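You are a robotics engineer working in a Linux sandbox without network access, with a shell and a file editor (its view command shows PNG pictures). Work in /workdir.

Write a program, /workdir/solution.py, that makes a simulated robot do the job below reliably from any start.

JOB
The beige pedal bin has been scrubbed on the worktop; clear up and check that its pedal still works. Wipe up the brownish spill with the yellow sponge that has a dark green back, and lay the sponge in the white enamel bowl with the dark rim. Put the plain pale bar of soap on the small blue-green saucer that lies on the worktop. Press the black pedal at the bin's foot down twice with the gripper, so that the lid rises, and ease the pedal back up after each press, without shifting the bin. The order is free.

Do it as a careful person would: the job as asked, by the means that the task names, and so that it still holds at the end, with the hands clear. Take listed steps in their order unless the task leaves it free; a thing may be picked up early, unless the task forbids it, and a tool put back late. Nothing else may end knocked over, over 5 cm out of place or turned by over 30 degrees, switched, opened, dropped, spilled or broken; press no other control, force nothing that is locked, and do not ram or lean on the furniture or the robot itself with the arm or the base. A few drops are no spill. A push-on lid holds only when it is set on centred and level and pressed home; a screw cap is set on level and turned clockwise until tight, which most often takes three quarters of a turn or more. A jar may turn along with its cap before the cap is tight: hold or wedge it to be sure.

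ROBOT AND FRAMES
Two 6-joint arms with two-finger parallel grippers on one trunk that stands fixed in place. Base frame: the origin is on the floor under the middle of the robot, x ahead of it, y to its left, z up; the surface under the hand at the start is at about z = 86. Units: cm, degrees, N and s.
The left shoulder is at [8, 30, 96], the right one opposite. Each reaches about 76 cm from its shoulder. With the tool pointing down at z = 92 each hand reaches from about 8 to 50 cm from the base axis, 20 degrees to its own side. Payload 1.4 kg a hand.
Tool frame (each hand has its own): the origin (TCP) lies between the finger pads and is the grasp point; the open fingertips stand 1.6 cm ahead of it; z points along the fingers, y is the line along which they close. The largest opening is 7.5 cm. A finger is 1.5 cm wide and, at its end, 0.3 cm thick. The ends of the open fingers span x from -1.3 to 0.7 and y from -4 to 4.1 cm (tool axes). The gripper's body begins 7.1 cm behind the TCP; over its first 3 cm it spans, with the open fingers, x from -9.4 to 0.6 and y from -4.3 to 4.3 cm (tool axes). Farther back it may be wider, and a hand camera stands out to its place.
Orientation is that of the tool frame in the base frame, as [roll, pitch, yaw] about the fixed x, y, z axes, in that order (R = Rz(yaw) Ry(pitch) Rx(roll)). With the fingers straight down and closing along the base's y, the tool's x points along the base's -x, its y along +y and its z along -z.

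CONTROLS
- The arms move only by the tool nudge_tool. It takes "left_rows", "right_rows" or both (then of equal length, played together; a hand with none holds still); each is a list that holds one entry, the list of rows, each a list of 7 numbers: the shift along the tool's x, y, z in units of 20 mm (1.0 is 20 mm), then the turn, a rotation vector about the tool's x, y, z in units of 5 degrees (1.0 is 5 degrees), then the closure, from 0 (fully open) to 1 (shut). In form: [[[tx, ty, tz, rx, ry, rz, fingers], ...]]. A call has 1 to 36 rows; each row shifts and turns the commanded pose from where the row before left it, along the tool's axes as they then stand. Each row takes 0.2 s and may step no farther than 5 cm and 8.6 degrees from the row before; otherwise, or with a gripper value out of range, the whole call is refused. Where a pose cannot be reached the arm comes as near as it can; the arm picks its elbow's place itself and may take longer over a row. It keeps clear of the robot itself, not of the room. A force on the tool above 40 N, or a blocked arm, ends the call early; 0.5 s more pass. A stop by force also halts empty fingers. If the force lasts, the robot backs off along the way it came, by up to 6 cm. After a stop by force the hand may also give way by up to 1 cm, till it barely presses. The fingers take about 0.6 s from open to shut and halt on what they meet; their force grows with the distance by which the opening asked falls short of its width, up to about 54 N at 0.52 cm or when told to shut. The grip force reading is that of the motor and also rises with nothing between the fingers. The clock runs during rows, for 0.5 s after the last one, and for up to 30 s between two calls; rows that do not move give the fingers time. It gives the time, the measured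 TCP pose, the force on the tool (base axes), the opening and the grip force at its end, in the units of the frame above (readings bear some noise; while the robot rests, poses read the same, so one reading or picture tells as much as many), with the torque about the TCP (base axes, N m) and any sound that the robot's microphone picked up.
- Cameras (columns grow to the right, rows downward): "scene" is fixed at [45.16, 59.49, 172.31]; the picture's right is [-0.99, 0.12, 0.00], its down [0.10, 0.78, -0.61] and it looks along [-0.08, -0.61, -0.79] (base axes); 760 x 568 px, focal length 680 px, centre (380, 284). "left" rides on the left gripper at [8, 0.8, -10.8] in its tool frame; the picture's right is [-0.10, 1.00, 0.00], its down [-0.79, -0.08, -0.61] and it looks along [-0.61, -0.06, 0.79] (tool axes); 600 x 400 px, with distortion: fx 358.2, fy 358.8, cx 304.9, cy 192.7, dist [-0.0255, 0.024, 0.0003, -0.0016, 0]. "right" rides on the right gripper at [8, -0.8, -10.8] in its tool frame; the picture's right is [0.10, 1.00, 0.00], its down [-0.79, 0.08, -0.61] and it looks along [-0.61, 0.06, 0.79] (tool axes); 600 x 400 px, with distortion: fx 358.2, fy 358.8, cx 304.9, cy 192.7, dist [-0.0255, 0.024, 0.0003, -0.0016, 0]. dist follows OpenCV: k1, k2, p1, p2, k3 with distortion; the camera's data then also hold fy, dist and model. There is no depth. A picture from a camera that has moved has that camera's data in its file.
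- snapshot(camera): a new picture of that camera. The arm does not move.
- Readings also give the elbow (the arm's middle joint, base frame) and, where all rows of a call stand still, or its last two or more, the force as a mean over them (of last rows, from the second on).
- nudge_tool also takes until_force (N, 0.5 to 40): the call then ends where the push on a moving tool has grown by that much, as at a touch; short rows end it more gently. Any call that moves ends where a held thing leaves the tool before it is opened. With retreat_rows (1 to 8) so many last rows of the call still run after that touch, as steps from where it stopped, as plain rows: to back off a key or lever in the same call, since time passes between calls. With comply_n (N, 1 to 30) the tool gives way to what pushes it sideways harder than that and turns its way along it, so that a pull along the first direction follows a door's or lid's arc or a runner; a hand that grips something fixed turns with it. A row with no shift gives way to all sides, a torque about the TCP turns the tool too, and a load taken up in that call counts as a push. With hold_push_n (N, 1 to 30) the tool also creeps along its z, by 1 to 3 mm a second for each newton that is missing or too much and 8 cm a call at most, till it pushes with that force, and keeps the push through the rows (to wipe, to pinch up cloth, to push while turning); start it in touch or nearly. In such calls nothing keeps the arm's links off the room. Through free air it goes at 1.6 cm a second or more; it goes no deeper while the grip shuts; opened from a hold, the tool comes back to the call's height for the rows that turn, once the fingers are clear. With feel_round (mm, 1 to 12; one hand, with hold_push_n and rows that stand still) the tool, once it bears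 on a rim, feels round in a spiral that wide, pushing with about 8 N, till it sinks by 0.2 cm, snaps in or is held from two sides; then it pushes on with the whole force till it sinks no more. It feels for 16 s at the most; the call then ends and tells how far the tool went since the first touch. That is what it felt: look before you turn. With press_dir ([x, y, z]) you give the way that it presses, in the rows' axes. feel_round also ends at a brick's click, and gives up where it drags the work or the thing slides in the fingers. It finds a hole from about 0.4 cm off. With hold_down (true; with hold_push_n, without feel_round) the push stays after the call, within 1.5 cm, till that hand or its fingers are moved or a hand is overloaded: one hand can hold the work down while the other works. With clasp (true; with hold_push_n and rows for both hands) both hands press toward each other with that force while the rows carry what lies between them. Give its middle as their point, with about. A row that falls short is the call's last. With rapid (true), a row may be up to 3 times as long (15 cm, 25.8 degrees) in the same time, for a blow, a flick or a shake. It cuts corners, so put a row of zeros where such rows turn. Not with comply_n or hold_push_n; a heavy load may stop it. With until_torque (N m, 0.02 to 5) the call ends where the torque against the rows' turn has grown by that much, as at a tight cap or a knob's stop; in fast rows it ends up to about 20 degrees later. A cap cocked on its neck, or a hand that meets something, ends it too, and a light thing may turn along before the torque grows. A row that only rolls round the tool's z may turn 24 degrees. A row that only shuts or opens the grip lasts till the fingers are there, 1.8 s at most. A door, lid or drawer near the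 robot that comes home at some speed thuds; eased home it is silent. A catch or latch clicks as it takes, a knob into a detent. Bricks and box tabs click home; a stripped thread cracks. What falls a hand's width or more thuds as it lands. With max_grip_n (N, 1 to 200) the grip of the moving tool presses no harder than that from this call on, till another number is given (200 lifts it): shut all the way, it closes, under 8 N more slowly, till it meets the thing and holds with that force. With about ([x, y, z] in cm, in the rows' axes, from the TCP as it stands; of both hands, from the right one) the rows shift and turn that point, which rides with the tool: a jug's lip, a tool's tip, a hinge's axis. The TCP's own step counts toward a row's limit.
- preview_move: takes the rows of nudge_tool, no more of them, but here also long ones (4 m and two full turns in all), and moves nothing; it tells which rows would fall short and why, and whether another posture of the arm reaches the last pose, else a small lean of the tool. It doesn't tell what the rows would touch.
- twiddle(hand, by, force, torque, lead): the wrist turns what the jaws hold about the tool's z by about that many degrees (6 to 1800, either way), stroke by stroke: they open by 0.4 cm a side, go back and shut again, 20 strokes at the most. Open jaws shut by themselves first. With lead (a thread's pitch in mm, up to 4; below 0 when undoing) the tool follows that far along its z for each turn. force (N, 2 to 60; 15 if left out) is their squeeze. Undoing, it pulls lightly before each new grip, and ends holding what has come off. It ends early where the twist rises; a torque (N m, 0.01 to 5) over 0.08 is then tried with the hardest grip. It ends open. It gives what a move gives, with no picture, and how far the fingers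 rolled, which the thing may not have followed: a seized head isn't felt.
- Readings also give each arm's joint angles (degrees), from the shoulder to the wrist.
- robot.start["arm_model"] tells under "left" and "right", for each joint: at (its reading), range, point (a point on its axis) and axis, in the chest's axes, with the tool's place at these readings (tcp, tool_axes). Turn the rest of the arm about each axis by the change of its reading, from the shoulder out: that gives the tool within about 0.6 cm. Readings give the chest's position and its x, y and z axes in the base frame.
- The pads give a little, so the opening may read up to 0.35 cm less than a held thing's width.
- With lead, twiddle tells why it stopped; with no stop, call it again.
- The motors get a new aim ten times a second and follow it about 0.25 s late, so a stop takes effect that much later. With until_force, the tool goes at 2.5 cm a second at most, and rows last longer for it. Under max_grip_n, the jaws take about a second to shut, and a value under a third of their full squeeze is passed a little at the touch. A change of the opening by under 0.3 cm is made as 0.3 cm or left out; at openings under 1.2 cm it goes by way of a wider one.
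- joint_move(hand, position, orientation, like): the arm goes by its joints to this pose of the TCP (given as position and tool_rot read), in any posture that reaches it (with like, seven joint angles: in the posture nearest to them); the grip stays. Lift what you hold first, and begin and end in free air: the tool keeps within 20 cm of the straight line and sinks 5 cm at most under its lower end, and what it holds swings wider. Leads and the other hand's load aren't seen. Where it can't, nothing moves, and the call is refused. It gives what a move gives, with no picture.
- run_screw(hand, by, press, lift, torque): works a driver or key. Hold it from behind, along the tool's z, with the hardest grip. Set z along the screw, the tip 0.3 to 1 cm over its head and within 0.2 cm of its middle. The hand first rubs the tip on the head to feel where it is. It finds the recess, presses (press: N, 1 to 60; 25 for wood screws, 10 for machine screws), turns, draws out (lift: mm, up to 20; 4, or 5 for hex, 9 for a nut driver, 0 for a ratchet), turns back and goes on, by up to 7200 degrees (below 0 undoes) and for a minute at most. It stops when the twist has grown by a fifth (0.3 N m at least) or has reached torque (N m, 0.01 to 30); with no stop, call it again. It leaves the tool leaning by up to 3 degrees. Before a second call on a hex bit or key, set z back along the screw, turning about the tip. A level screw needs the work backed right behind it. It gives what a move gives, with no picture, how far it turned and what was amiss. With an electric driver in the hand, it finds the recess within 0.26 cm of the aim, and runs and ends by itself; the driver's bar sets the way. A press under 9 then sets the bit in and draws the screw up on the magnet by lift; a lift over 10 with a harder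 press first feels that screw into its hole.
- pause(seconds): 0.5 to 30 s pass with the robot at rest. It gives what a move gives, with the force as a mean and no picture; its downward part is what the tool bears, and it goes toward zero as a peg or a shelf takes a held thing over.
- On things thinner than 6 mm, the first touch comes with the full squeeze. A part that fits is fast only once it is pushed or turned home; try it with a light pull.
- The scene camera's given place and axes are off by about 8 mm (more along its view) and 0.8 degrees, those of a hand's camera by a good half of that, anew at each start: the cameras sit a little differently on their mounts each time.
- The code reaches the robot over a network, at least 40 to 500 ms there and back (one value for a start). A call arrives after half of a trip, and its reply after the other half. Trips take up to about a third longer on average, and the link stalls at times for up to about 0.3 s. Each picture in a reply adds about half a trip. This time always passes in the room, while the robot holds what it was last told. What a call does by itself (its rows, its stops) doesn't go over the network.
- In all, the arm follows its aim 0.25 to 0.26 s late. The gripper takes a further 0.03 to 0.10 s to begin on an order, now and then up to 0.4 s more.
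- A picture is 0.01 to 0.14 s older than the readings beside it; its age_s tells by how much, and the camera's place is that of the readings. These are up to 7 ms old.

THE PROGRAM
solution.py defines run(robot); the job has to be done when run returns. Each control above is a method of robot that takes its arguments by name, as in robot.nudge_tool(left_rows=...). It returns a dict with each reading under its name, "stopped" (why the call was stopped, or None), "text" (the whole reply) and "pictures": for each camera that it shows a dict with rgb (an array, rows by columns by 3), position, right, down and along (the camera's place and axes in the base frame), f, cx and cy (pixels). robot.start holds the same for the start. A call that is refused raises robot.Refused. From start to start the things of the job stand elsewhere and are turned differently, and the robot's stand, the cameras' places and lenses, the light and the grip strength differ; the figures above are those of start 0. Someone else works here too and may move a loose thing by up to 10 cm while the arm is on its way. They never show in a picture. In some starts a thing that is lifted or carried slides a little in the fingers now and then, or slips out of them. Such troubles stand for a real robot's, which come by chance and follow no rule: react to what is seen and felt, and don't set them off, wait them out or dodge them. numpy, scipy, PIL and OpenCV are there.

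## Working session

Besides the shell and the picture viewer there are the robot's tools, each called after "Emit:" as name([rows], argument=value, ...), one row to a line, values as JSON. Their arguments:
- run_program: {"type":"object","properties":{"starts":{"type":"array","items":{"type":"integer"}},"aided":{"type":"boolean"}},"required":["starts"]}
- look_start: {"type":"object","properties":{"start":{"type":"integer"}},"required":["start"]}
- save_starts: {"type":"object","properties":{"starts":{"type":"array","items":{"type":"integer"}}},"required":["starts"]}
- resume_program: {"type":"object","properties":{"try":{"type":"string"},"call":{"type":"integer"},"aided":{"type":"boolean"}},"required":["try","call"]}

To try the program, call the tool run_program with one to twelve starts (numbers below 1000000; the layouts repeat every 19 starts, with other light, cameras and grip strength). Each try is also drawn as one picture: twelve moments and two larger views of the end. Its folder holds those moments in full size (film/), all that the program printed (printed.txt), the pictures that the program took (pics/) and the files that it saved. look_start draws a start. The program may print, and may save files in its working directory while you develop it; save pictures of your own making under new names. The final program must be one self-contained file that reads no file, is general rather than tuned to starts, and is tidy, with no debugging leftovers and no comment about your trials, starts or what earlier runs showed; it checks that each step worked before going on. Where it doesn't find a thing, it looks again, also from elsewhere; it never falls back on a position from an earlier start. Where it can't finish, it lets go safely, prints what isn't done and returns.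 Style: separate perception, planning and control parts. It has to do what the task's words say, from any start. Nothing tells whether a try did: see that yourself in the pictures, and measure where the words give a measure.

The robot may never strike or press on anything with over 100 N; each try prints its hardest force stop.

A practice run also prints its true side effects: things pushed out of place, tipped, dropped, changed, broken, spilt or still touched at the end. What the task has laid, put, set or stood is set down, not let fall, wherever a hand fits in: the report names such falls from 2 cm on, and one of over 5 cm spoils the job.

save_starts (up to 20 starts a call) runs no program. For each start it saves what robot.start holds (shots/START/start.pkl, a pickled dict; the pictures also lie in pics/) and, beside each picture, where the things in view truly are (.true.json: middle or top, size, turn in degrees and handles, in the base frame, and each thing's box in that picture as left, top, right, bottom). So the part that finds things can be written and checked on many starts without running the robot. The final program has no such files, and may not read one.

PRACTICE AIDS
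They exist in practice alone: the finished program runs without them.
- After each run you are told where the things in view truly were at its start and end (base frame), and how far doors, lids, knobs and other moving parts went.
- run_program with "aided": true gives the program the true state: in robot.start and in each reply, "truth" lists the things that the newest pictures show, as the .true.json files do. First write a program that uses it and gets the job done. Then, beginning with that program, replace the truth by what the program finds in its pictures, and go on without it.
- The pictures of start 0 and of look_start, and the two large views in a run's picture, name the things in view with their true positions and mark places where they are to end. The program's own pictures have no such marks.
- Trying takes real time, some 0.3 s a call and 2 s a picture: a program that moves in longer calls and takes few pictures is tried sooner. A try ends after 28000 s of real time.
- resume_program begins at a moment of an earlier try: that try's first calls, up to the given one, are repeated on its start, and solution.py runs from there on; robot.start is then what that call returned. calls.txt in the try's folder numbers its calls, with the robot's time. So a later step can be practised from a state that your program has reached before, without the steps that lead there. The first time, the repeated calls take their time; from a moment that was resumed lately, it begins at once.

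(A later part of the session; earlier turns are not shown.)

View /workdir/tmp/m0.png

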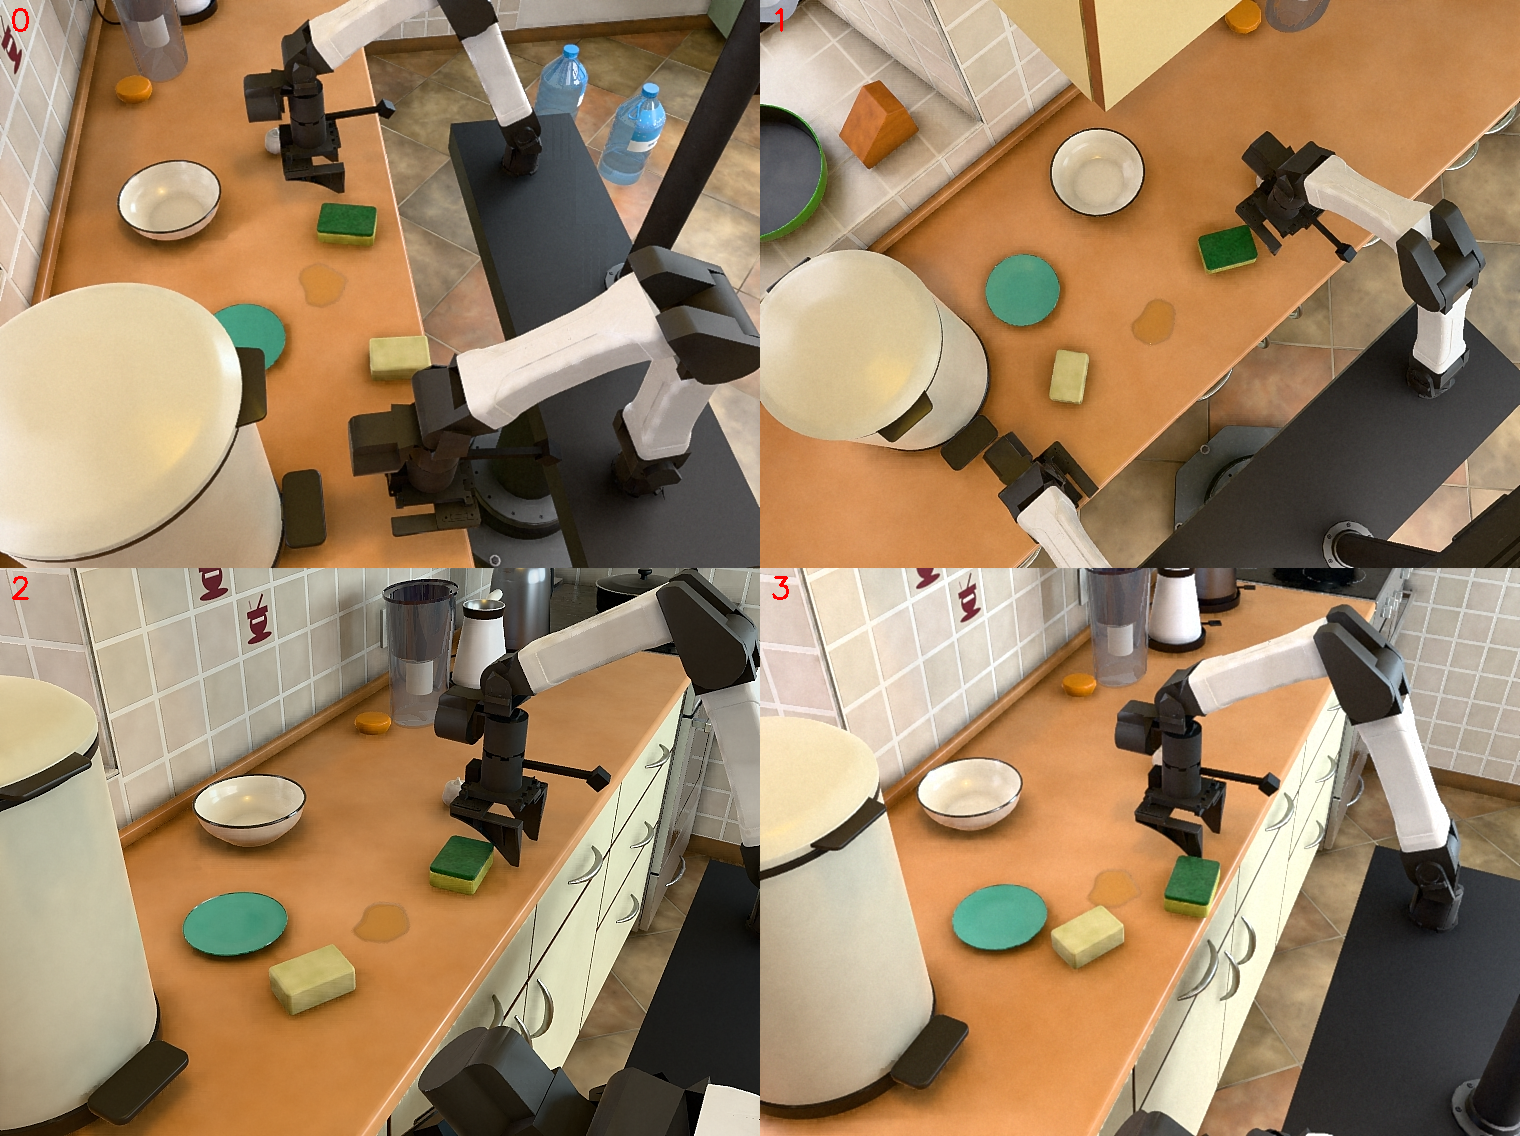

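View /workdir/tmp/m1.png

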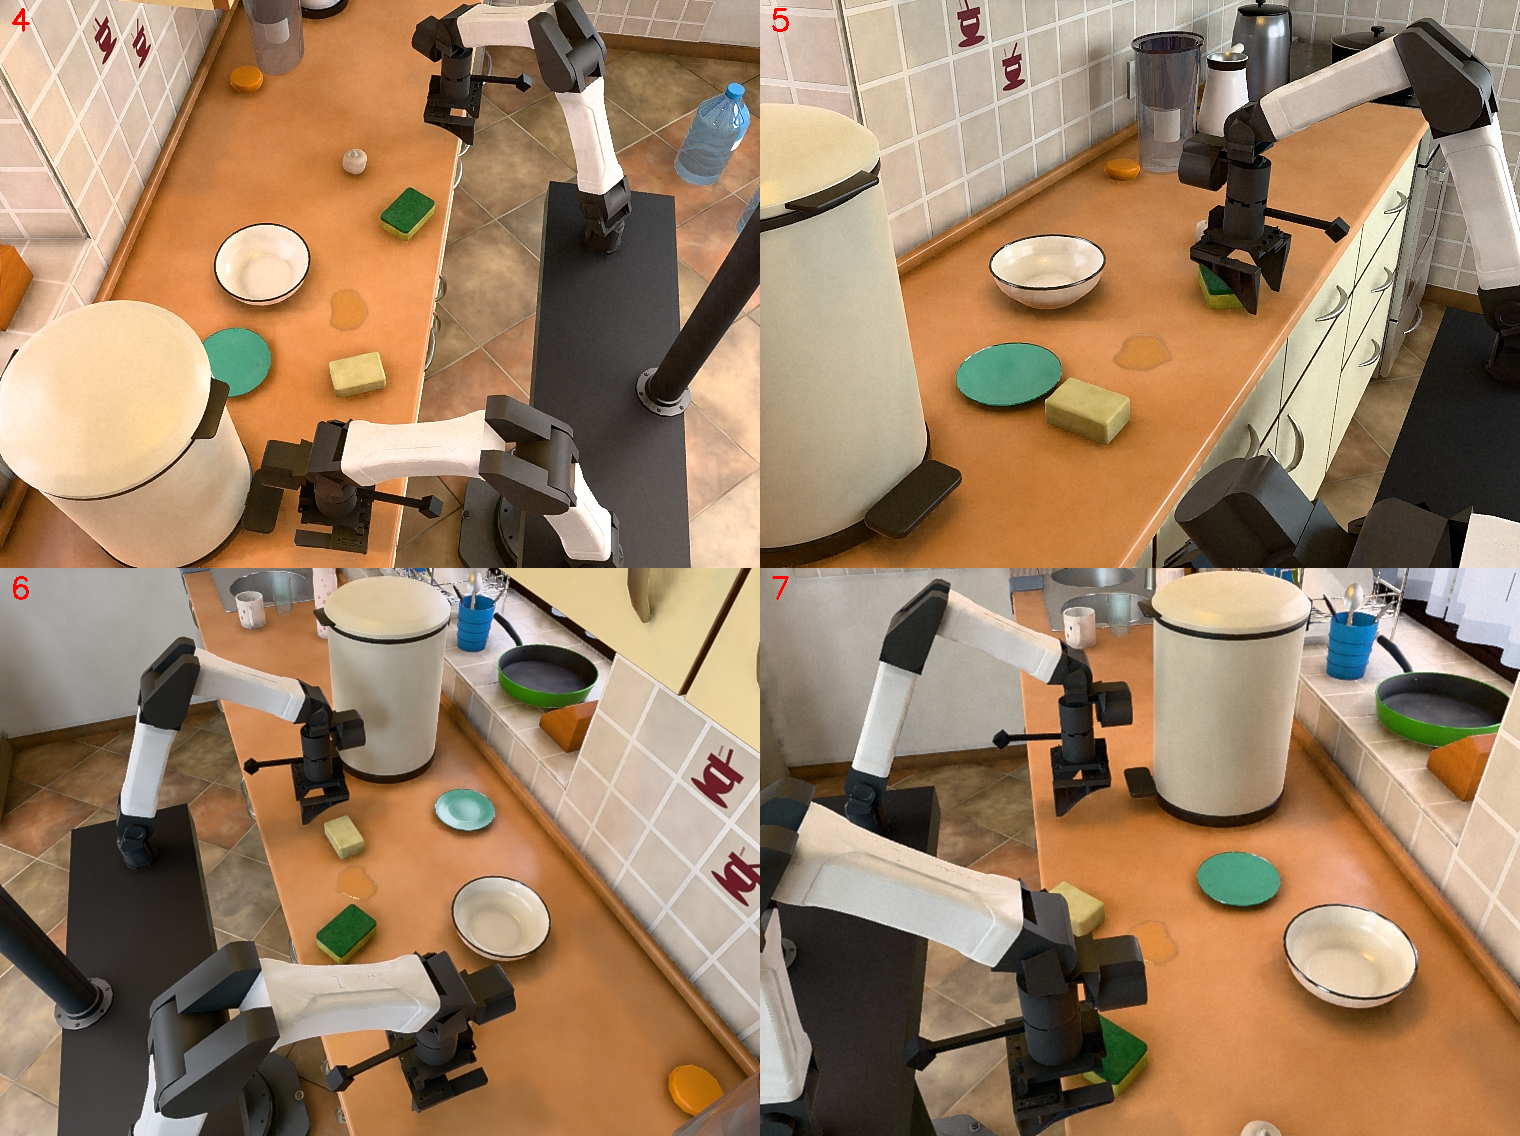

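View /workdir/tmp/m2.png

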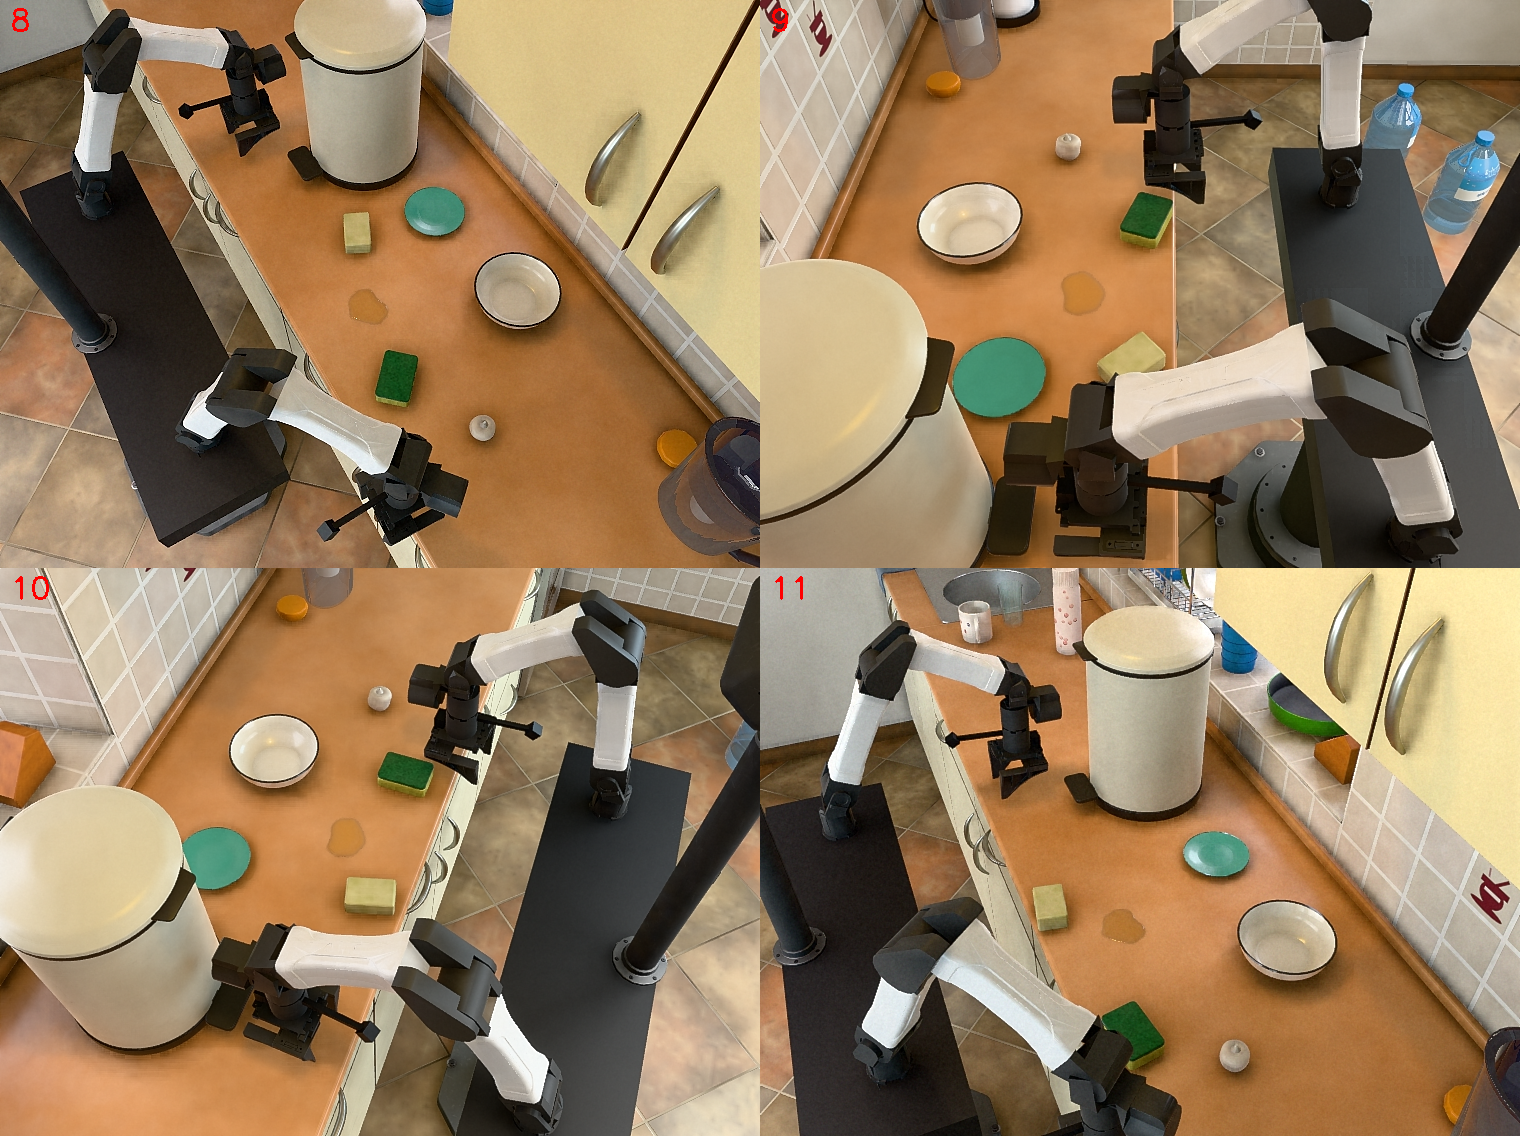

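View /workdir/tmp/m3.png

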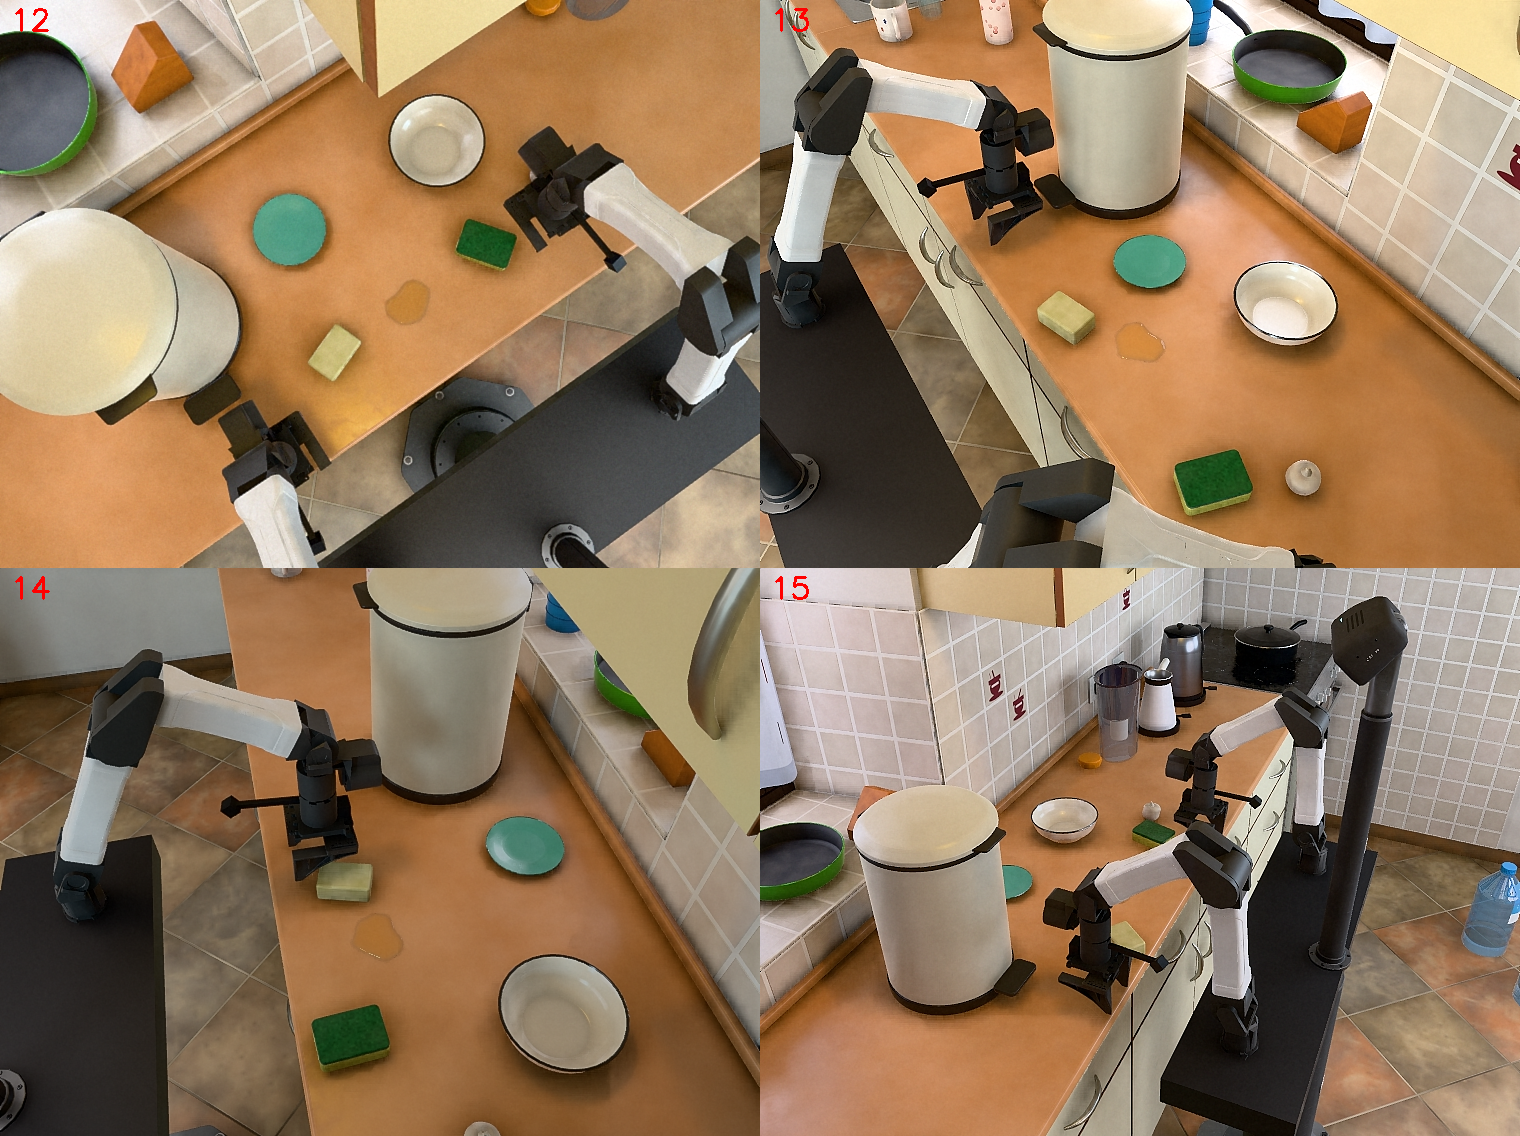

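View /workdir/tmp/m4.png

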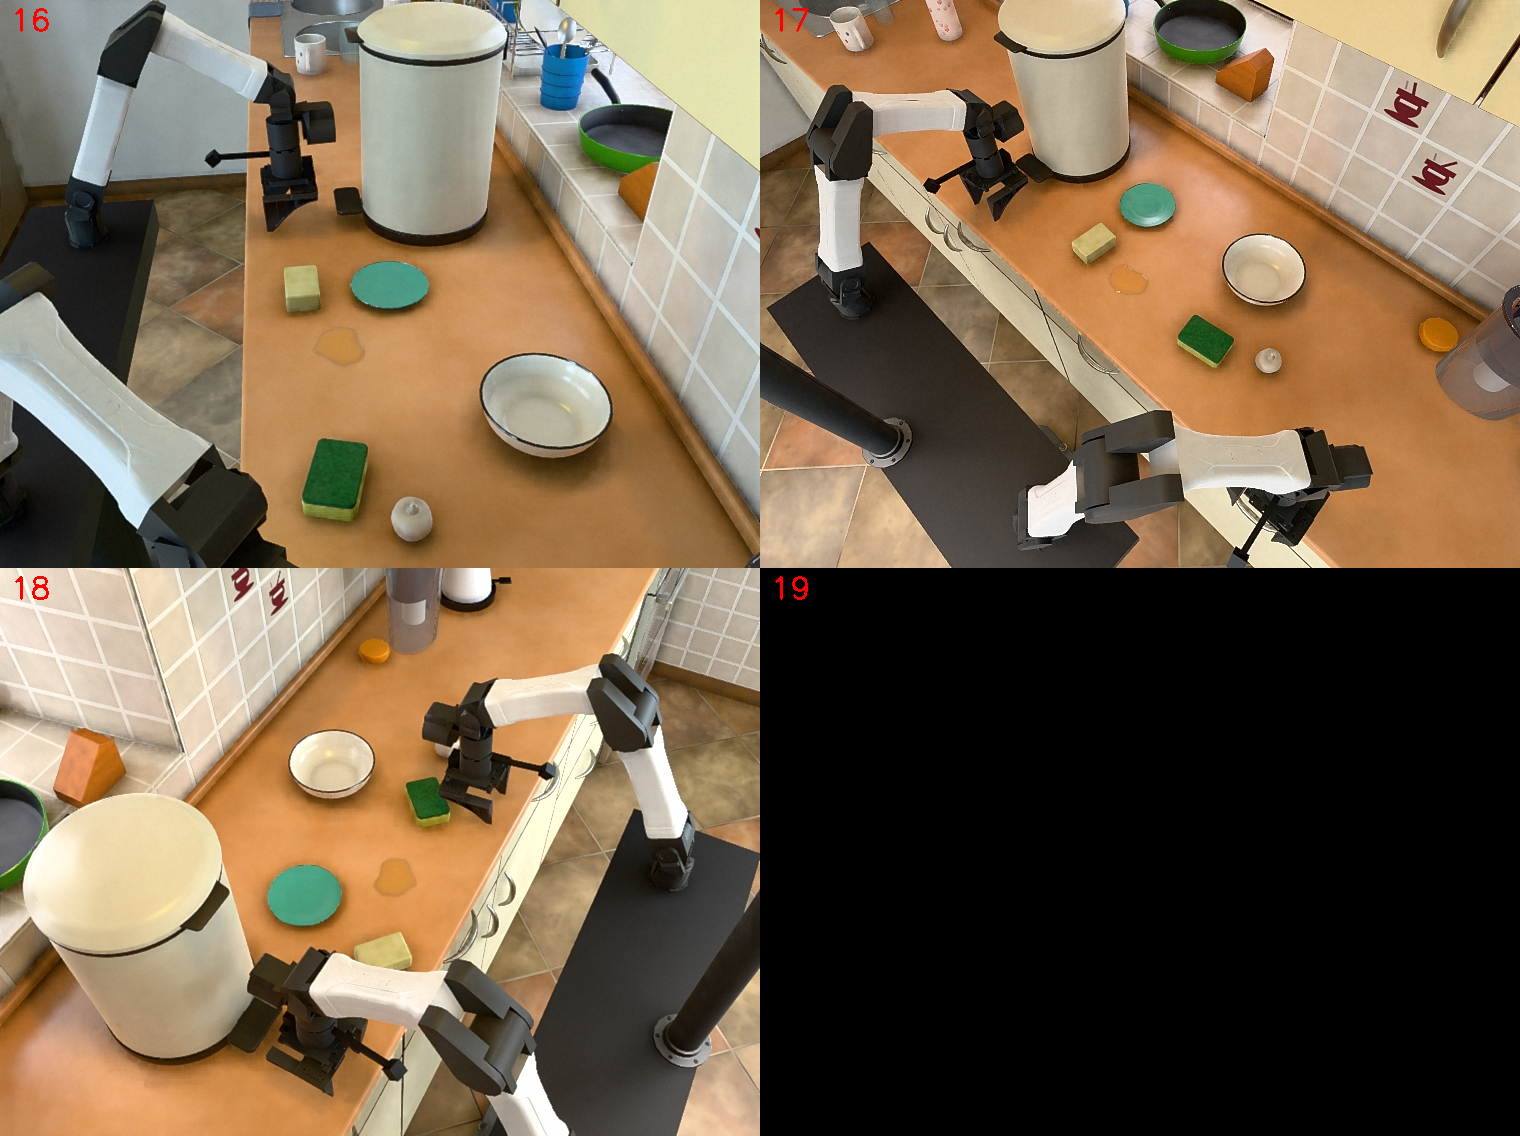

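```bash
cd /workdir; cat > tmp/tr.py <<'E'
import json,pickle,numpy as np
for i in range(19):
    d=pickle.load(open(f'shots/{i}/start.pkl','rb'))
    t=json.load(open(f'shots/{i}/pics/000_scene.true.json'))['things']
    s=d['pictures']['scene']
    print('==',i,'L',d['left_position'],'R',d['right_position'],'cam',s['position'],s['f'],'chest',d['chest position'])
    for x in t:
        n=x['name']
        if 'drawer' in n: continue
        if n=='pedal': print('   ',n,x['centre'],x.get('handles'),x['pivot'],x['axis'],x['shut_open'])
        elif n=='sponge':
            c=np.array(x['corners']); e=c[0]-c[1]; f=c[1]-c[2]
            print('   ',n,x['centre'],np.hypot(*e[:2]).round(1),np.hypot(*f[:2]).round(1),np.degrees(np.arctan2(e[1],e[0])).round(),x['top_z'])
        else: print('   ',n,x['centre'],x.get('size'),x.get('yaw'))
E
python3 tmp/tr.py
```

```text
== 0 L [30.74, 30.25, 88.59] R [39.77, -29.98, 88.55] cam [ 45.16  59.49 172.31] 680.1 chest [0.01, 0.0, 96.01]
    sponge [39.4, -17.9, 87.6] 9.0 6.0 -14.0 89.2
    corn basin [68.3, -24.9, 88.8] [17.0, 17.0, 5.6] -4.0
    olive soap bar [34.8, 9.3, 87.7] [8.5, 5.5, 3.5] 176.0
    saucer [57.6, 2.6, 86.6] [12.8, 12.8, 1.2] 4.0
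    pedal [50.0, 30.0, 89.9] [[49.7, 30.0, 90.4]] [74.5, 30.0, 89.6] [0.0, -1.0, 0.0] [0.0, 6.0]
    garlic [50.0, -40.0, 88.1] [4.6, 4.6, 4.1] -90.0
    pedal bin [65.0, 30.0, 103.2] [25.0, 25.0, 34.5] -90.0
== 1 L [30.61, 29.99, 88.6] R [39.64, -29.95, 88.53] cam [ 25.17  18.03 221.46] 780.3 chest [-0.0, -0.0, 96.0]
    sponge [45.8, -20.3, 87.6] 6.0 9.0 -28.0 89.2
    corn basin [71.3, -12.1, 88.8] [17.0, 17.0, 5.6] -145.0
    olive soap bar [47.5, 15.6, 87.7] [8.5, 5.5, 3.5] -50.0
    saucer [64.9, 11.6, 86.6] [12.8, 12.8, 1.2] 152.0
    pedal [50.0, 35.0, 89.9] [[49.7, 35.0, 90.4]] [74.5, 35.0, 89.6] [0.0, -1.0, 0.0] [0.0, 6.0]
    garlic [50.0, -35.0, 88.1] [4.6, 4.6, 4.1] -90.0
    pedal bin [65.0, 35.0, 103.2] [25.0, 25.0, 34.5] -90.0
== 2 L [24.86, 31.31, 87.95] R [39.66, -30.02, 88.57] cam [  9.14  63.77 147.13] 780.3 chest [-0.0, 0.0, 96.0]
    sponge [45.8, -22.1, 87.6] 8.9 5.9 -84.0 89.2
    corn basin [79.0, -17.4, 88.8] [17.0, 17.0, 5.6] 89.0
    olive soap bar [50.4, 8.1, 87.7] [8.5, 5.5, 3.5] -119.0
    saucer [65.4, 3.5, 86.6] [12.8, 12.8, 1.2] 79.0
    pedal [55.0, 30.0, 89.9] [[54.7, 30.0, 90.4]] [79.5, 30.0, 89.6] [0.0, -1.0, 0.0] [0.0, 6.0]
    garlic [55.0, -40.0, 88.1] [4.6, 4.6, 4.1] -90.0
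== 3 L [23.82, 31.36, 87.07] R [40.02, -30.16, 88.58] cam [ 11.7   60.78 163.06] 780.3 chest [0.0, 0.01, 95.99]
    sponge [38.7, -20.5, 87.6] 9.0 6.0 -82.0 89.2
    corn basin [79.0, -24.7, 88.8] [17.0, 17.0, 5.6] 128.0
    olive soap bar [47.9, -5.1, 87.7] [8.5, 5.5, 3.5] -118.0
    saucer [61.3, -4.3, 86.6] [12.8, 12.8, 1.2] 86.0
    pedal [55.0, 20.0, 89.9] [[54.7, 20.0, 90.4]] [79.5, 20.0, 89.6] [0.0, -1.0, 0.0] [0.0, 6.0]
    garlic [55.0, -50.0, 88.1] [4.6, 4.6, 4.1] -90.0
== 4 L [39.58, 30.22, 88.62] R [32.73, -53.59, 88.63] cam [ 30.43  63.43 202.81] 780.3 chest [0.0, 0.0, 95.99]
    sponge [42.6, -28.9, 87.6] 6.0 9.0 -29.0 89.2
    corn basin [65.9, -11.1, 88.8] [17.0, 17.0, 5.6] 83.0
    olive soap bar [45.6, 6.2, 87.7] [8.5, 5.5, 3.5] -156.0
    saucer [67.0, 7.0, 86.6] [12.8, 12.8, 1.2] -89.0
    pedal [55.0, 30.0, 89.9] [[54.7, 30.0, 90.4]] [79.5, 30.0, 89.6] [0.0, -1.0, 0.0] [0.0, 6.0]
    garlic [55.0, -40.0, 88.1] [4.6, 4.6, 4.1] -90.0
    pedal bin [70.0, 30.0, 103.2] [25.0, 25.0, 34.5] -90.0
== 5 L [24.91, 31.35, 88.03] R [39.58, -30.12, 88.49] cam [  9.2   63.66 146.05] 780.3 chest [0.0, 0.0, 96.0]
    sponge [46.3, -31.4, 87.6] 9.0 6.0 -55.0 89.2
    corn basin [69.4, -19.2, 88.8] [17.0, 17.0, 5.6] 72.0
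    olive soap bar [48.7, 3.6, 87.7] [8.5, 5.5, 3.5] -1.0
    saucer [61.6, 1.3, 86.6] [12.8, 12.8, 1.2] -175.0
    pedal [55.0, 25.0, 89.9] [[54.7, 25.0, 90.4]] [79.5, 25.0, 89.6] [0.0, -1.0, 0.0] [0.0, 6.0]
    garlic [55.0, -45.0, 88.1] [4.6, 4.6, 4.1] -90.0
== 6 L [39.82, 29.97, 88.63] R [39.5, -29.74, 88.5] cam [ 27.63 -49.37 163.28] 501.0 chest [0.01, 0.01, 95.99]
    sponge [39.3, -3.2, 87.6] 6.0 9.0 -62.0 89.2
    corn basin [64.9, -11.2, 88.8] [17.0, 17.0, 5.6] -9.0
    olive soap bar [46.0, 19.2, 87.7] [8.5, 5.5, 3.5] 97.0
    saucer [73.7, 18.5, 86.6] [12.8, 12.8, 1.2] -150.0
    pedal [50.0, 45.0, 89.9] [[49.7, 45.0, 90.4]] [74.5, 45.0, 89.6] [0.0, -1.0, 0.0] [0.0, 6.0]
    garlic [50.0, -25.0, 88.1] [4.6, 4.6, 4.1] -90.0
    pedal bin [65.0, 45.0, 103.2] [25.0, 25.0, 34.5] -90.0
    amber glass coaster [78.0, -45.5, 87.2] [7.2, 7.2, 2.4] -90.0
    filter funnel [73.0, -55.5, 101.4] [17.9, 13.3, 19.7] -90.0
    pedal bin lid [64.9, 45.0, 122.3] None None
    filter jug [73.0, -58.9, 98.3] [23.4, 12.2, 24.5] -90.0
== 7 L [39.73, 29.99, 88.5] R [30.66, -30.05, 88.42] cam [ 37.18 -72.54 155.26] 658.2 chest [-0.0, -0.0, 96.01]
    sponge [40.3, -25.1, 87.6] 8.9 5.9 -48.0 89.2
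    corn basin [74.0, -18.3, 88.8] [17.0, 17.0, 5.6] -83.0
    olive soap bar [39.3, 0.3, 87.7] [8.5, 5.5, 3.5] -49.0
    saucer [65.9, 3.1, 86.6] [12.8, 12.8, 1.2] -107.0
    pedal [55.0, 30.0, 89.9] [[54.7, 30.0, 90.4]] [79.5, 30.0, 89.6] [0.0, -1.0, 0.0] [0.0, 6.0]
    garlic [55.0, -40.0, 88.1] [4.6, 4.6, 4.1] -90.0
    pedal bin [70.0, 30.0, 103.2] [25.0, 25.0, 34.5] -90.0
== 8 L [39.81, 30.24, 88.63] R [25.3, -59.44, 88.72] cam [ 11.97 -82.85 209.72] 696.2 chest [-0.0, 0.0, 96.0]
    sponge [41.7, -38.8, 87.6] 5.9 8.9 -44.0 89.2
    corn basin [71.0, -35.8, 88.8] [17.0, 17.0, 5.6] 62.0
    olive soap bar [51.5, -6.0, 87.7] [8.5, 5.5, 3.5] 64.0
    saucer [69.1, -9.0, 86.6] [12.8, 12.8, 1.2] 3.0
    pedal [50.0, 15.0, 89.9] [[49.7, 15.0, 90.4]] [74.5, 15.0, 89.6] [0.0, -1.0, 0.0] [0.0, 6.0]
    garlic [50.0, -55.0, 88.1] [4.6, 4.6, 4.1] -90.0
    pedal bin [65.0, 15.0, 103.2] [25.0, 25.0, 34.5] -90.0
    pedal bin lid [64.9, 15.0, 122.3] None None
== 9 L [39.67, 29.94, 88.53] R [30.86, -30.23, 88.5] cam [ 38.87  58.87 169.6 ] 675.6 chest [0.0, 0.01, 95.99]
    sponge [39.9, -21.7, 87.6] 5.9 8.9 -20.0 89.2
    corn basin [68.6, -17.7, 88.8] [17.0, 17.0, 5.6] -156.0
    olive soap bar [41.5, 7.2, 87.7] [8.5, 5.5, 3.5] -138.0
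    saucer [60.3, 9.2, 86.6] [12.8, 12.8, 1.2] 3.0
    pedal [55.0, 30.0, 89.9] [[54.7, 30.0, 90.4]] [79.5, 30.0, 89.6] [0.0, -1.0, 0.0] [0.0, 6.0]
    garlic [55.0, -40.0, 88.1] [4.6, 4.6, 4.1] -90.0
    pedal bin [70.0, 30.0, 103.2] [25.0, 25.0, 34.5] -90.0
== 10 L [39.83, 29.93, 88.55] R [30.84, -29.74, 88.45] cam [ 17.54  65.9  204.91] 780.3 chest [0.03, 0.01, 96.01]
    sponge [43.9, -23.3, 87.6] 6.0 9.0 -90.0 89.2
    corn basin [68.5, -18.3, 88.8] [17.0, 17.0, 5.6] 127.0
    olive soap bar [41.2, 4.1, 87.7] [8.5, 5.5, 3.5] -165.0
    saucer [70.4, 5.6, 86.6] [12.8, 12.8, 1.2] -101.0
    pedal [55.0, 30.0, 89.9] [[54.7, 30.0, 90.4]] [79.5, 30.0, 89.6] [0.0, -1.0, 0.0] [0.0, 6.0]
    garlic [55.0, -40.0, 88.1] [4.6, 4.6, 4.1] -90.0
    pedal bin [70.0, 30.0, 103.2] [25.0, 25.0, 34.5] -90.0
== 11 L [39.82, 29.95, 88.54] R [26.53, -59.26, 89.06] cam [  13.17 -105.88  191.37] 780.3 chest [-0.01, 0.0, 95.99]
    sponge [42.1, -40.2, 87.6] 9.0 6.1 -81.0 89.2
    corn basin [73.2, -34.1, 88.8] [17.0, 17.0, 5.6] 42.0
    olive soap bar [38.7, -9.0, 87.7] [8.5, 5.5, 3.5] -101.0
    saucer [74.0, -6.7, 86.6] [12.8, 12.8, 1.2] -113.0
    pedal [55.0, 20.0, 89.9] [[54.7, 20.0, 90.4]] [79.5, 20.0, 89.6] [0.0, -1.0, 0.0] [0.0, 6.0]
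    garlic [55.0, -50.0, 88.1] [4.6, 4.6, 4.1] -90.0
    pedal bin [70.0, 20.0, 103.2] [25.0, 25.0, 34.5] -90.0
== 12 L [30.77, 29.83, 88.68] R [39.84, -29.96, 88.54] cam [ 37.96   7.55 192.67] 609.1 chest [0.02, -0.0, 96.02]
    sponge [45.6, -18.9, 87.6] 6.0 9.0 -54.0 89.2
    corn basin [65.3, -21.9, 88.8] [17.0, 17.0, 5.6] 119.0
    olive soap bar [45.0, 13.7, 87.7] [8.5, 5.5, 3.5] -70.0
    saucer [67.9, 8.2, 86.6] [12.8, 12.8, 1.2] 178.0
    pedal [50.0, 35.0, 89.9] [[49.7, 35.0, 90.4]] [74.5, 35.0, 89.6] [0.0, -1.0, 0.0] [0.0, 6.0]
    garlic [50.0, -35.0, 88.1] [4.6, 4.6, 4.1] -90.0
    pedal bin [65.0, 35.0, 103.2] [25.0, 25.0, 34.5] -90.0
== 13 L [39.87, 29.97, 88.51] R [31.64, -54.6, 88.6] cam [ 12.62 -59.65 174.35] 660.4 chest [0.01, -0.0, 96.0]
    sponge [44.3, -33.3, 87.6] 9.0 6.0 -19.0 89.2
    corn basin [72.7, -16.1, 88.8] [17.0, 17.0, 5.6] -133.0
    olive soap bar [42.0, 3.0, 87.7] [8.5, 5.5, 3.5] -73.0
    saucer [61.4, 6.6, 86.6] [12.8, 12.8, 1.2] -104.0
    pedal [55.0, 30.0, 89.9] [[54.7, 30.0, 90.4]] [79.5, 30.0, 89.6] [0.0, -1.0, 0.0] [0.0, 6.0]
    garlic [55.0, -40.0, 88.1] [4.6, 4.6, 4.1] -90.0
    pedal bin [70.0, 30.0, 103.2] [25.0, 25.0, 34.5] -90.0
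== 14 L [39.86, 29.87, 88.63] R [39.43, -29.7, 88.57] cam [ 37.62 -42.85 172.83] 669.9 chest [0.01, 0.01, 96.01]
    sponge [42.3, -2.9, 87.6] 6.0 9.0 -88.0 89.2
    corn basin [70.2, -7.4, 88.8] [17.0, 17.0, 5.6] 6.0
    olive soap bar [46.9, 23.5, 87.7] [8.5, 5.5, 3.5] 161.0
    saucer [78.1, 24.5, 86.6] [12.8, 12.8, 1.2] -49.0
    pedal [55.0, 50.0, 89.9] [[54.7, 50.0, 90.4]] [79.5, 50.0, 89.6] [0.0, -1.0, 0.0] [0.0, 6.0]
    garlic [55.0, -20.0, 88.1] [4.6, 4.6, 4.1] -90.0
    pedal bin [70.0, 50.0, 103.2] [25.0, 25.0, 34.5] -90.0
== 15 L [30.63, 30.08, 88.44] R [30.56, -30.02, 88.41] cam [-14.48 127.94 196.2 ] 780.3 chest [-0.02, 0.0, 95.99]
    sponge [45.4, -25.3, 87.6] 9.0 6.0 -14.0 89.2
    corn basin [67.5, -19.6, 88.8] [17.0, 17.0, 5.6] 165.0
    olive soap bar [35.8, 14.7, 87.7] [8.5, 5.5, 3.5] -37.0
    saucer [70.2, 6.1, 86.6] [12.8, 12.8, 1.2] 150.0
    pedal [50.0, 35.0, 89.9] [[49.7, 35.0, 90.4]] [74.5, 35.0, 89.6] [0.0, -1.0, 0.0] [0.0, 6.0]
    garlic [50.0, -35.0, 88.1] [4.6, 4.6, 4.1] -90.0
    pedal bin [65.0, 35.0, 103.2] [25.0, 25.0, 34.5] -90.0
== 16 L [39.74, 30.26, 88.01] R [31.76, -55.06, 88.82] cam [ 44.83 -87.18 158.8 ] 697.6 chest [-0.01, -0.0, 96.0]
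    sponge [46.9, -32.7, 87.6] 6.0 9.0 -18.0 89.2
    corn basin [74.9, -26.8, 88.8] [17.0, 17.0, 5.6] 173.0
    olive soap bar [44.8, 6.2, 87.7] [8.5, 5.5, 3.5] -90.0
    saucer [59.5, 6.1, 86.6] [12.8, 12.8, 1.2] -86.0
    pedal [55.0, 30.0, 89.9] [[54.7, 30.0, 90.4]] [79.5, 30.0, 89.6] [0.0, -1.0, 0.0] [0.0, 6.0]
    garlic [55.0, -40.0, 88.1] [4.6, 4.6, 4.1] -90.0
    pedal bin [70.0, 30.0, 103.2] [25.0, 25.0, 34.5] -90.0
== 17 L [39.93, 29.75, 88.65] R [31.28, -55.13, 88.77] cam [ 11.62 -50.36 179.43] 501.3 chest [0.01, -0.01, 96.0]
    sponge [49.9, -28.5, 87.6] 9.0 6.0 -82.0 89.2
    corn basin [69.3, -27.2, 88.8] [17.0, 17.0, 5.6] -74.0
    olive soap bar [50.8, 4.5, 87.7] [8.5, 5.5, 3.5] -5.0
    saucer [67.4, 4.1, 86.6] [12.8, 12.8, 1.2] 171.0
    pedal [55.0, 30.0, 89.9] [[54.7, 30.0, 90.4]] [79.5, 30.0, 89.6] [0.0, -1.0, 0.0] [0.0, 6.0]
    garlic [55.0, -40.0, 88.1] [4.6, 4.6, 4.1] -90.0
    pedal bin [70.0, 30.0, 103.2] [25.0, 25.0, 34.5] -90.0
== 18 L [39.49, 29.86, 88.92] R [39.86, -29.72, 88.54] cam [ 11.05  66.36 201.83] 780.3 chest [0.01, 0.0, 96.02]
    sponge [52.0, -24.8, 87.6] 8.9 5.9 -47.0 89.2
    corn basin [72.0, -22.8, 88.8] [17.0, 17.0, 5.6] 18.0
    olive soap bar [43.6, 9.4, 87.7] [8.5, 5.5, 3.5] 49.0
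    saucer [62.0, 4.5, 86.6] [12.8, 12.8, 1.2] -89.0
    pedal [55.0, 30.0, 89.9] [[54.7, 30.0, 90.4]] [79.5, 30.0, 89.6] [0.0, -1.0, 0.0] [0.0, 6.0]
    garlic [55.0, -40.0, 88.1] [4.6, 4.6, 4.1] -90.0
    pedal bin [70.0, 30.0, 103.2] [25.0, 25.0, 34.5] -90.0
```

```bash
cd /workdir; cat > solution.py <<'E'
import numpy as np, pickle
def run(robot):
    def show(tag,r):
        print('##',tag); print(r['text']); print(list(r.keys()), list(r.get('pictures',{}).keys()))
    up=[[0,0,-1,0,0,0,0]]*6
    r=robot.nudge_tool(right_rows=[up],left_rows=[up]); show('up',r)
    for i in range(2):
        r=robot.nudge_tool(right_rows=[[[0,0,0,0,0,0,0]]]); show('zero',r)
    r=robot.nudge_tool(right_rows=[[[0,0,0,0,-1,0,0]]*6]); show('tilt',r)
    r=robot.snapshot(camera='right'); show('snap',r)
    r=robot.preview_move(right_rows=[[[0,0,20,0,0,0,0]]]); show('prev',r)
    r=robot.pause(seconds=0.5); show('pause',r)
    r=robot.joint_move(hand='right',position=[45,-25,105],orientation=[180,0,180]); show('jm',r)
    r=robot.nudge_tool(right_rows=[[[0,0,0,0,0,0,1]]]); show('close',r)
    print(r.get('truth'))
E
```

```text
(no output)
```

Emit:
run_program(starts=[0], aided=true)

```text
start 0: the program crashed; ended at 7 s after 8 calls; force stops 0; side effects: sponge was laid on the spill, not wiped over it; picture: runs/002_start0/film.png
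truly, at the start (base frame, cm): sponge middle [39.4, -17.9, 87.6]; corn basin middle [68.3, -24.9, 88.8], turned -4.0 degrees; olive soap bar middle [34.8, 9.3, 87.7], turned 176.0 degrees; saucer middle [57.6, 2.6, 86.6], turned 4.0 degrees; pedal middle [50.0, 30.0, 89.9], turned to -0.0 degrees (shut 0.0, open 6.0); garlic middle [50.0, -40.0, 88.1], turned -90.0 degrees; utensil drawer middle [50.4, 38.7, 70.8], slid to 0.0 (shut 0.0, open 35.1); towel drawer middle [50.5, -9.4, 70.9], slid to 0.0 (shut 0.0, open 35.1); pedal bin middle [65.0, 30.0, 103.2], turned -90.0 degrees
truly, at the end (base frame, cm): sponge middle [39.4, -17.9, 87.6]; corn basin middle [68.3, -24.9, 88.8], turned -4.0 degrees; olive soap bar middle [34.8, 9.3, 87.7], turned 176.0 degrees; saucer middle [57.6, 2.6, 86.6], turned 4.0 degrees; pedal middle [50.0, 30.0, 89.9], turned to -0.0 degrees (shut 0.0, open 6.0); garlic middle [50.0, -40.0, 88.1], turned -90.0 degrees; pedal bin middle [65.0, 30.0, 103.2], turned -90.0 degrees; utensil drawer middle [50.4, 38.7, 70.8], slid to 0.0 (shut 0.0, open 35.1); towel drawer middle [50.5, -9.4, 70.9], slid to 0.0 (shut 0.0, open 35.1); pedal bin lid middle [64.9, 30.0, 122.3], turned to -0.0 degrees (shut 0.0, open 94.0)
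truly, parts that move: pedal turns from 0 (shut) to 6 (open) degrees: -0 at the start, -0 to -0 on the way, -0 at the end; utensil drawer slides from 0 (shut) to 351 (open) mm: 0 at the start, 0 to 0 on the way, 0 at the end; towel drawer slides from 0 (shut) to 351 (open) mm: 0 at the start, 0 to 0 on the way, 0 at the end; pedal bin lid turns from 0 (shut) to 94 (open) degrees: -0 at the start, -0 to -0 on the way, -0 at the end
 [0.01, 0.0, 96.01]
chest axes: [[1.0, 0.0, 0.0], [0.0, 1.0, 0.0], [0.0, 0.0, 1.0]]
['stopped', 'text', 'time', 'left_position', 'left_tool_rot', 'left_ft_force', 'left_ft_torque', 'left_finger_gap', 'left_gripper_force', 'left_joint angles', 'left_elbow', 'right_position', 'right_tool_rot', 'right_ft_force', 'right_ft_torque', 'right_finger_gap', 'right_gripper_force', 'right_joint angles', 'right_elbow', "right joints allow a turn about the tool's z of", 'chest position', 'chest axes', 'truth', 'pictures'] []
## snap
taken
['stopped', 'text', 'taken', 'truth', 'pictures'] ['right']
## prev
every row is in reach
['stopped', 'text', 'every row is in reach', 'truth', 'pictures'] []
## pause
time: 7.0
left_position: [30.62, 30.23, 100.31]
left_tool_rot: [179.6, -0.6, -180.0]
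left_ft_force: [-1.1, 0.6, -2.2]
left_mean force: [-0.43, 0.45, -2.0]
left_ft_torque: [0.01, -0.03, 0.0]
left_finger_gap: 7.5
left_gripper_force: 0.0
left_joint angles: [-0.2, 4.6, 0.0, 94.6, 81.3, 90.4, -0.2]
left_elbow: [10.1, 29.99, 122.28]
right_position: [39.78, -29.94, 100.47]
right_tool_rot: [-179.5, 29.7, -179.3]
right_ft_force: [3.2, -0.4, 1.1]
right_mean force: [3.04, 0.14, 1.76]
right_ft_torque: [0.0, 0.0, 0.01]
right_finger_gap: 7.5
right_gripper_force: 0.0
right_joint angles: [0.3, -3.3, 0.0, 104.5, 49.1, 90.3, -0.3]
right_elbow: [6.5, -30.0, 122.39]
chest position: [0.01, 0.0, 96.01]
chest axes: [[1.0, 0.0, 0.0], [0.0, 1.0, 0.0], [0.0, 0.0, 1.0]]
['stopped', 'text', 'time', 'left_position', 'left_tool_rot', 'left_ft_force', 'left_mean force', 'left_ft_torque', 'left_finger_gap', 'left_gripper_force', 'left_joint angles', 'left_elbow', 'right_position', 'right_tool_rot', 'right_ft_force', 'right_mean force', 'right_ft_torque', 'right_finger_gap', 'right_gripper_force', 'right_joint angles', 'right_elbow', 'chest position', 'chest axes', 'truth', 'pictures'] []
Traceback (most recent call last):
  File "solution.py", line 13, in run
    r=robot.joint_move(hand='right',position=[45,-25,105],orientation=[180,0,180]); show('jm',r)
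Refused: it found no way there; nothing moved
```

```bash
cd /workdir; ls runs runs/002_start0 runs/002_start0/*/; cat runs/002_start0/calls.txt; grep -v "^left\|^chest\|^\['stop" runs/002_start0/printed.txt | head -60; grep "^\['stop" runs/002_start0/printed.txt | sed 's/.*\] \[/[/'
```

```text
runs:
002_start0

runs/002_start0:
calls.txt
film
film.png
pics
printed.txt
solution.py

runs/002_start0/film/:
00_0s.png
01_0s.png
02_0s.png
03_5s.png
04_5s.png
05_5s.png
06_5s.png
07_5s.png
08_5s.png
09_7s.png
10_7s.png
11_7s.png

runs/002_start0/pics/:
000_left.json
000_left.png
000_right.json
000_right.png
000_scene.json
000_scene.png
006_right.json
006_right.png
1 1.8 s nudge_tool
2 2.7 s nudge_tool
3 3.5 s nudge_tool
4 5.5 s nudge_tool
5 5.6 s snapshot
6 5.8 s preview_move
7 7.0 s pause
## up
time: 1.8
right_position: [39.58, -29.95, 100.49]
right_tool_rot: [-179.6, 0.1, -179.4]
right_ft_force: [-7.0, -0.9, -3.0]
right_ft_torque: [-0.01, -0.02, -0.01]
right_finger_gap: 7.5
right_gripper_force: 0.0
right_joint angles: [0.3, 24.9, 0.0, 68.3, 86.6, 90.4, -0.3]
right_elbow: [19.12, -29.88, 119.9]
right joints allow a turn about the tool's z of: [120.0, -120.0]
## zero
time: 2.7
right_position: [39.57, -29.91, 100.51]
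right_tool_rot: [-179.6, 0.1, -179.3]
right_ft_force: [-3.8, -0.9, -2.9]
right_mean force: [-3.37, -0.18, -2.36]
right_ft_torque: [0.01, -0.04, 0.02]
right_finger_gap: 7.5
right_gripper_force: 0.1
right_joint angles: [0.4, 24.9, 0.0, 68.3, 86.6, 90.4, -0.3]
right_elbow: [19.12, -29.88, 119.9]
right joints allow a turn about the tool's z of: [120.0, -120.0]
## zero
time: 3.5
right_position: [39.57, -29.91, 100.51]
right_tool_rot: [-179.6, 0.1, -179.3]
right_ft_force: [-2.8, -1.1, -2.8]
right_mean force: [-3.18, -0.14, -2.79]
right_ft_torque: [-0.01, -0.04, 0.0]
right_finger_gap: 7.5
right_gripper_force: 0.1
right_joint angles: [0.4, 24.9, 0.0, 68.3, 86.6, 90.4, -0.3]
right_elbow: [19.12, -29.88, 119.9]
right joints allow a turn about the tool's z of: [120.0, -120.0]
## tilt
time: 5.5
right_position: [39.83, -29.98, 100.49]
right_tool_rot: [-179.5, 29.8, -179.4]
right_ft_force: [6.0, 0.7, 2.9]
right_ft_torque: [0.02, 0.11, -0.01]
right_finger_gap: 7.5
right_gripper_force: 0.0
right_joint angles: [0.3, -3.2, 0.0, 104.3, 49.1, 90.3, -0.3]
right_elbow: [6.5, -30.0, 122.39]
right joints allow a turn about the tool's z of: [120.0, -120.0]
## snap
taken
## prev
every row is in reach
## pause
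time: 7.0
right_position: [39.78, -29.94, 100.47]
right_tool_rot: [-179.5, 29.7, -179.3]
right_ft_force: [3.2, -0.4, 1.1]
right_mean force: [3.04, 0.14, 1.76]
right_ft_torque: [0.0, 0.0, 0.01]
right_finger_gap: 7.5
right_gripper_force: 0.0
right_joint angles: [0.3, -3.3, 0.0, 104.5, 49.1, 90.3, -0.3]
[]
[]
[]
[]
['right']
[]
[]
```

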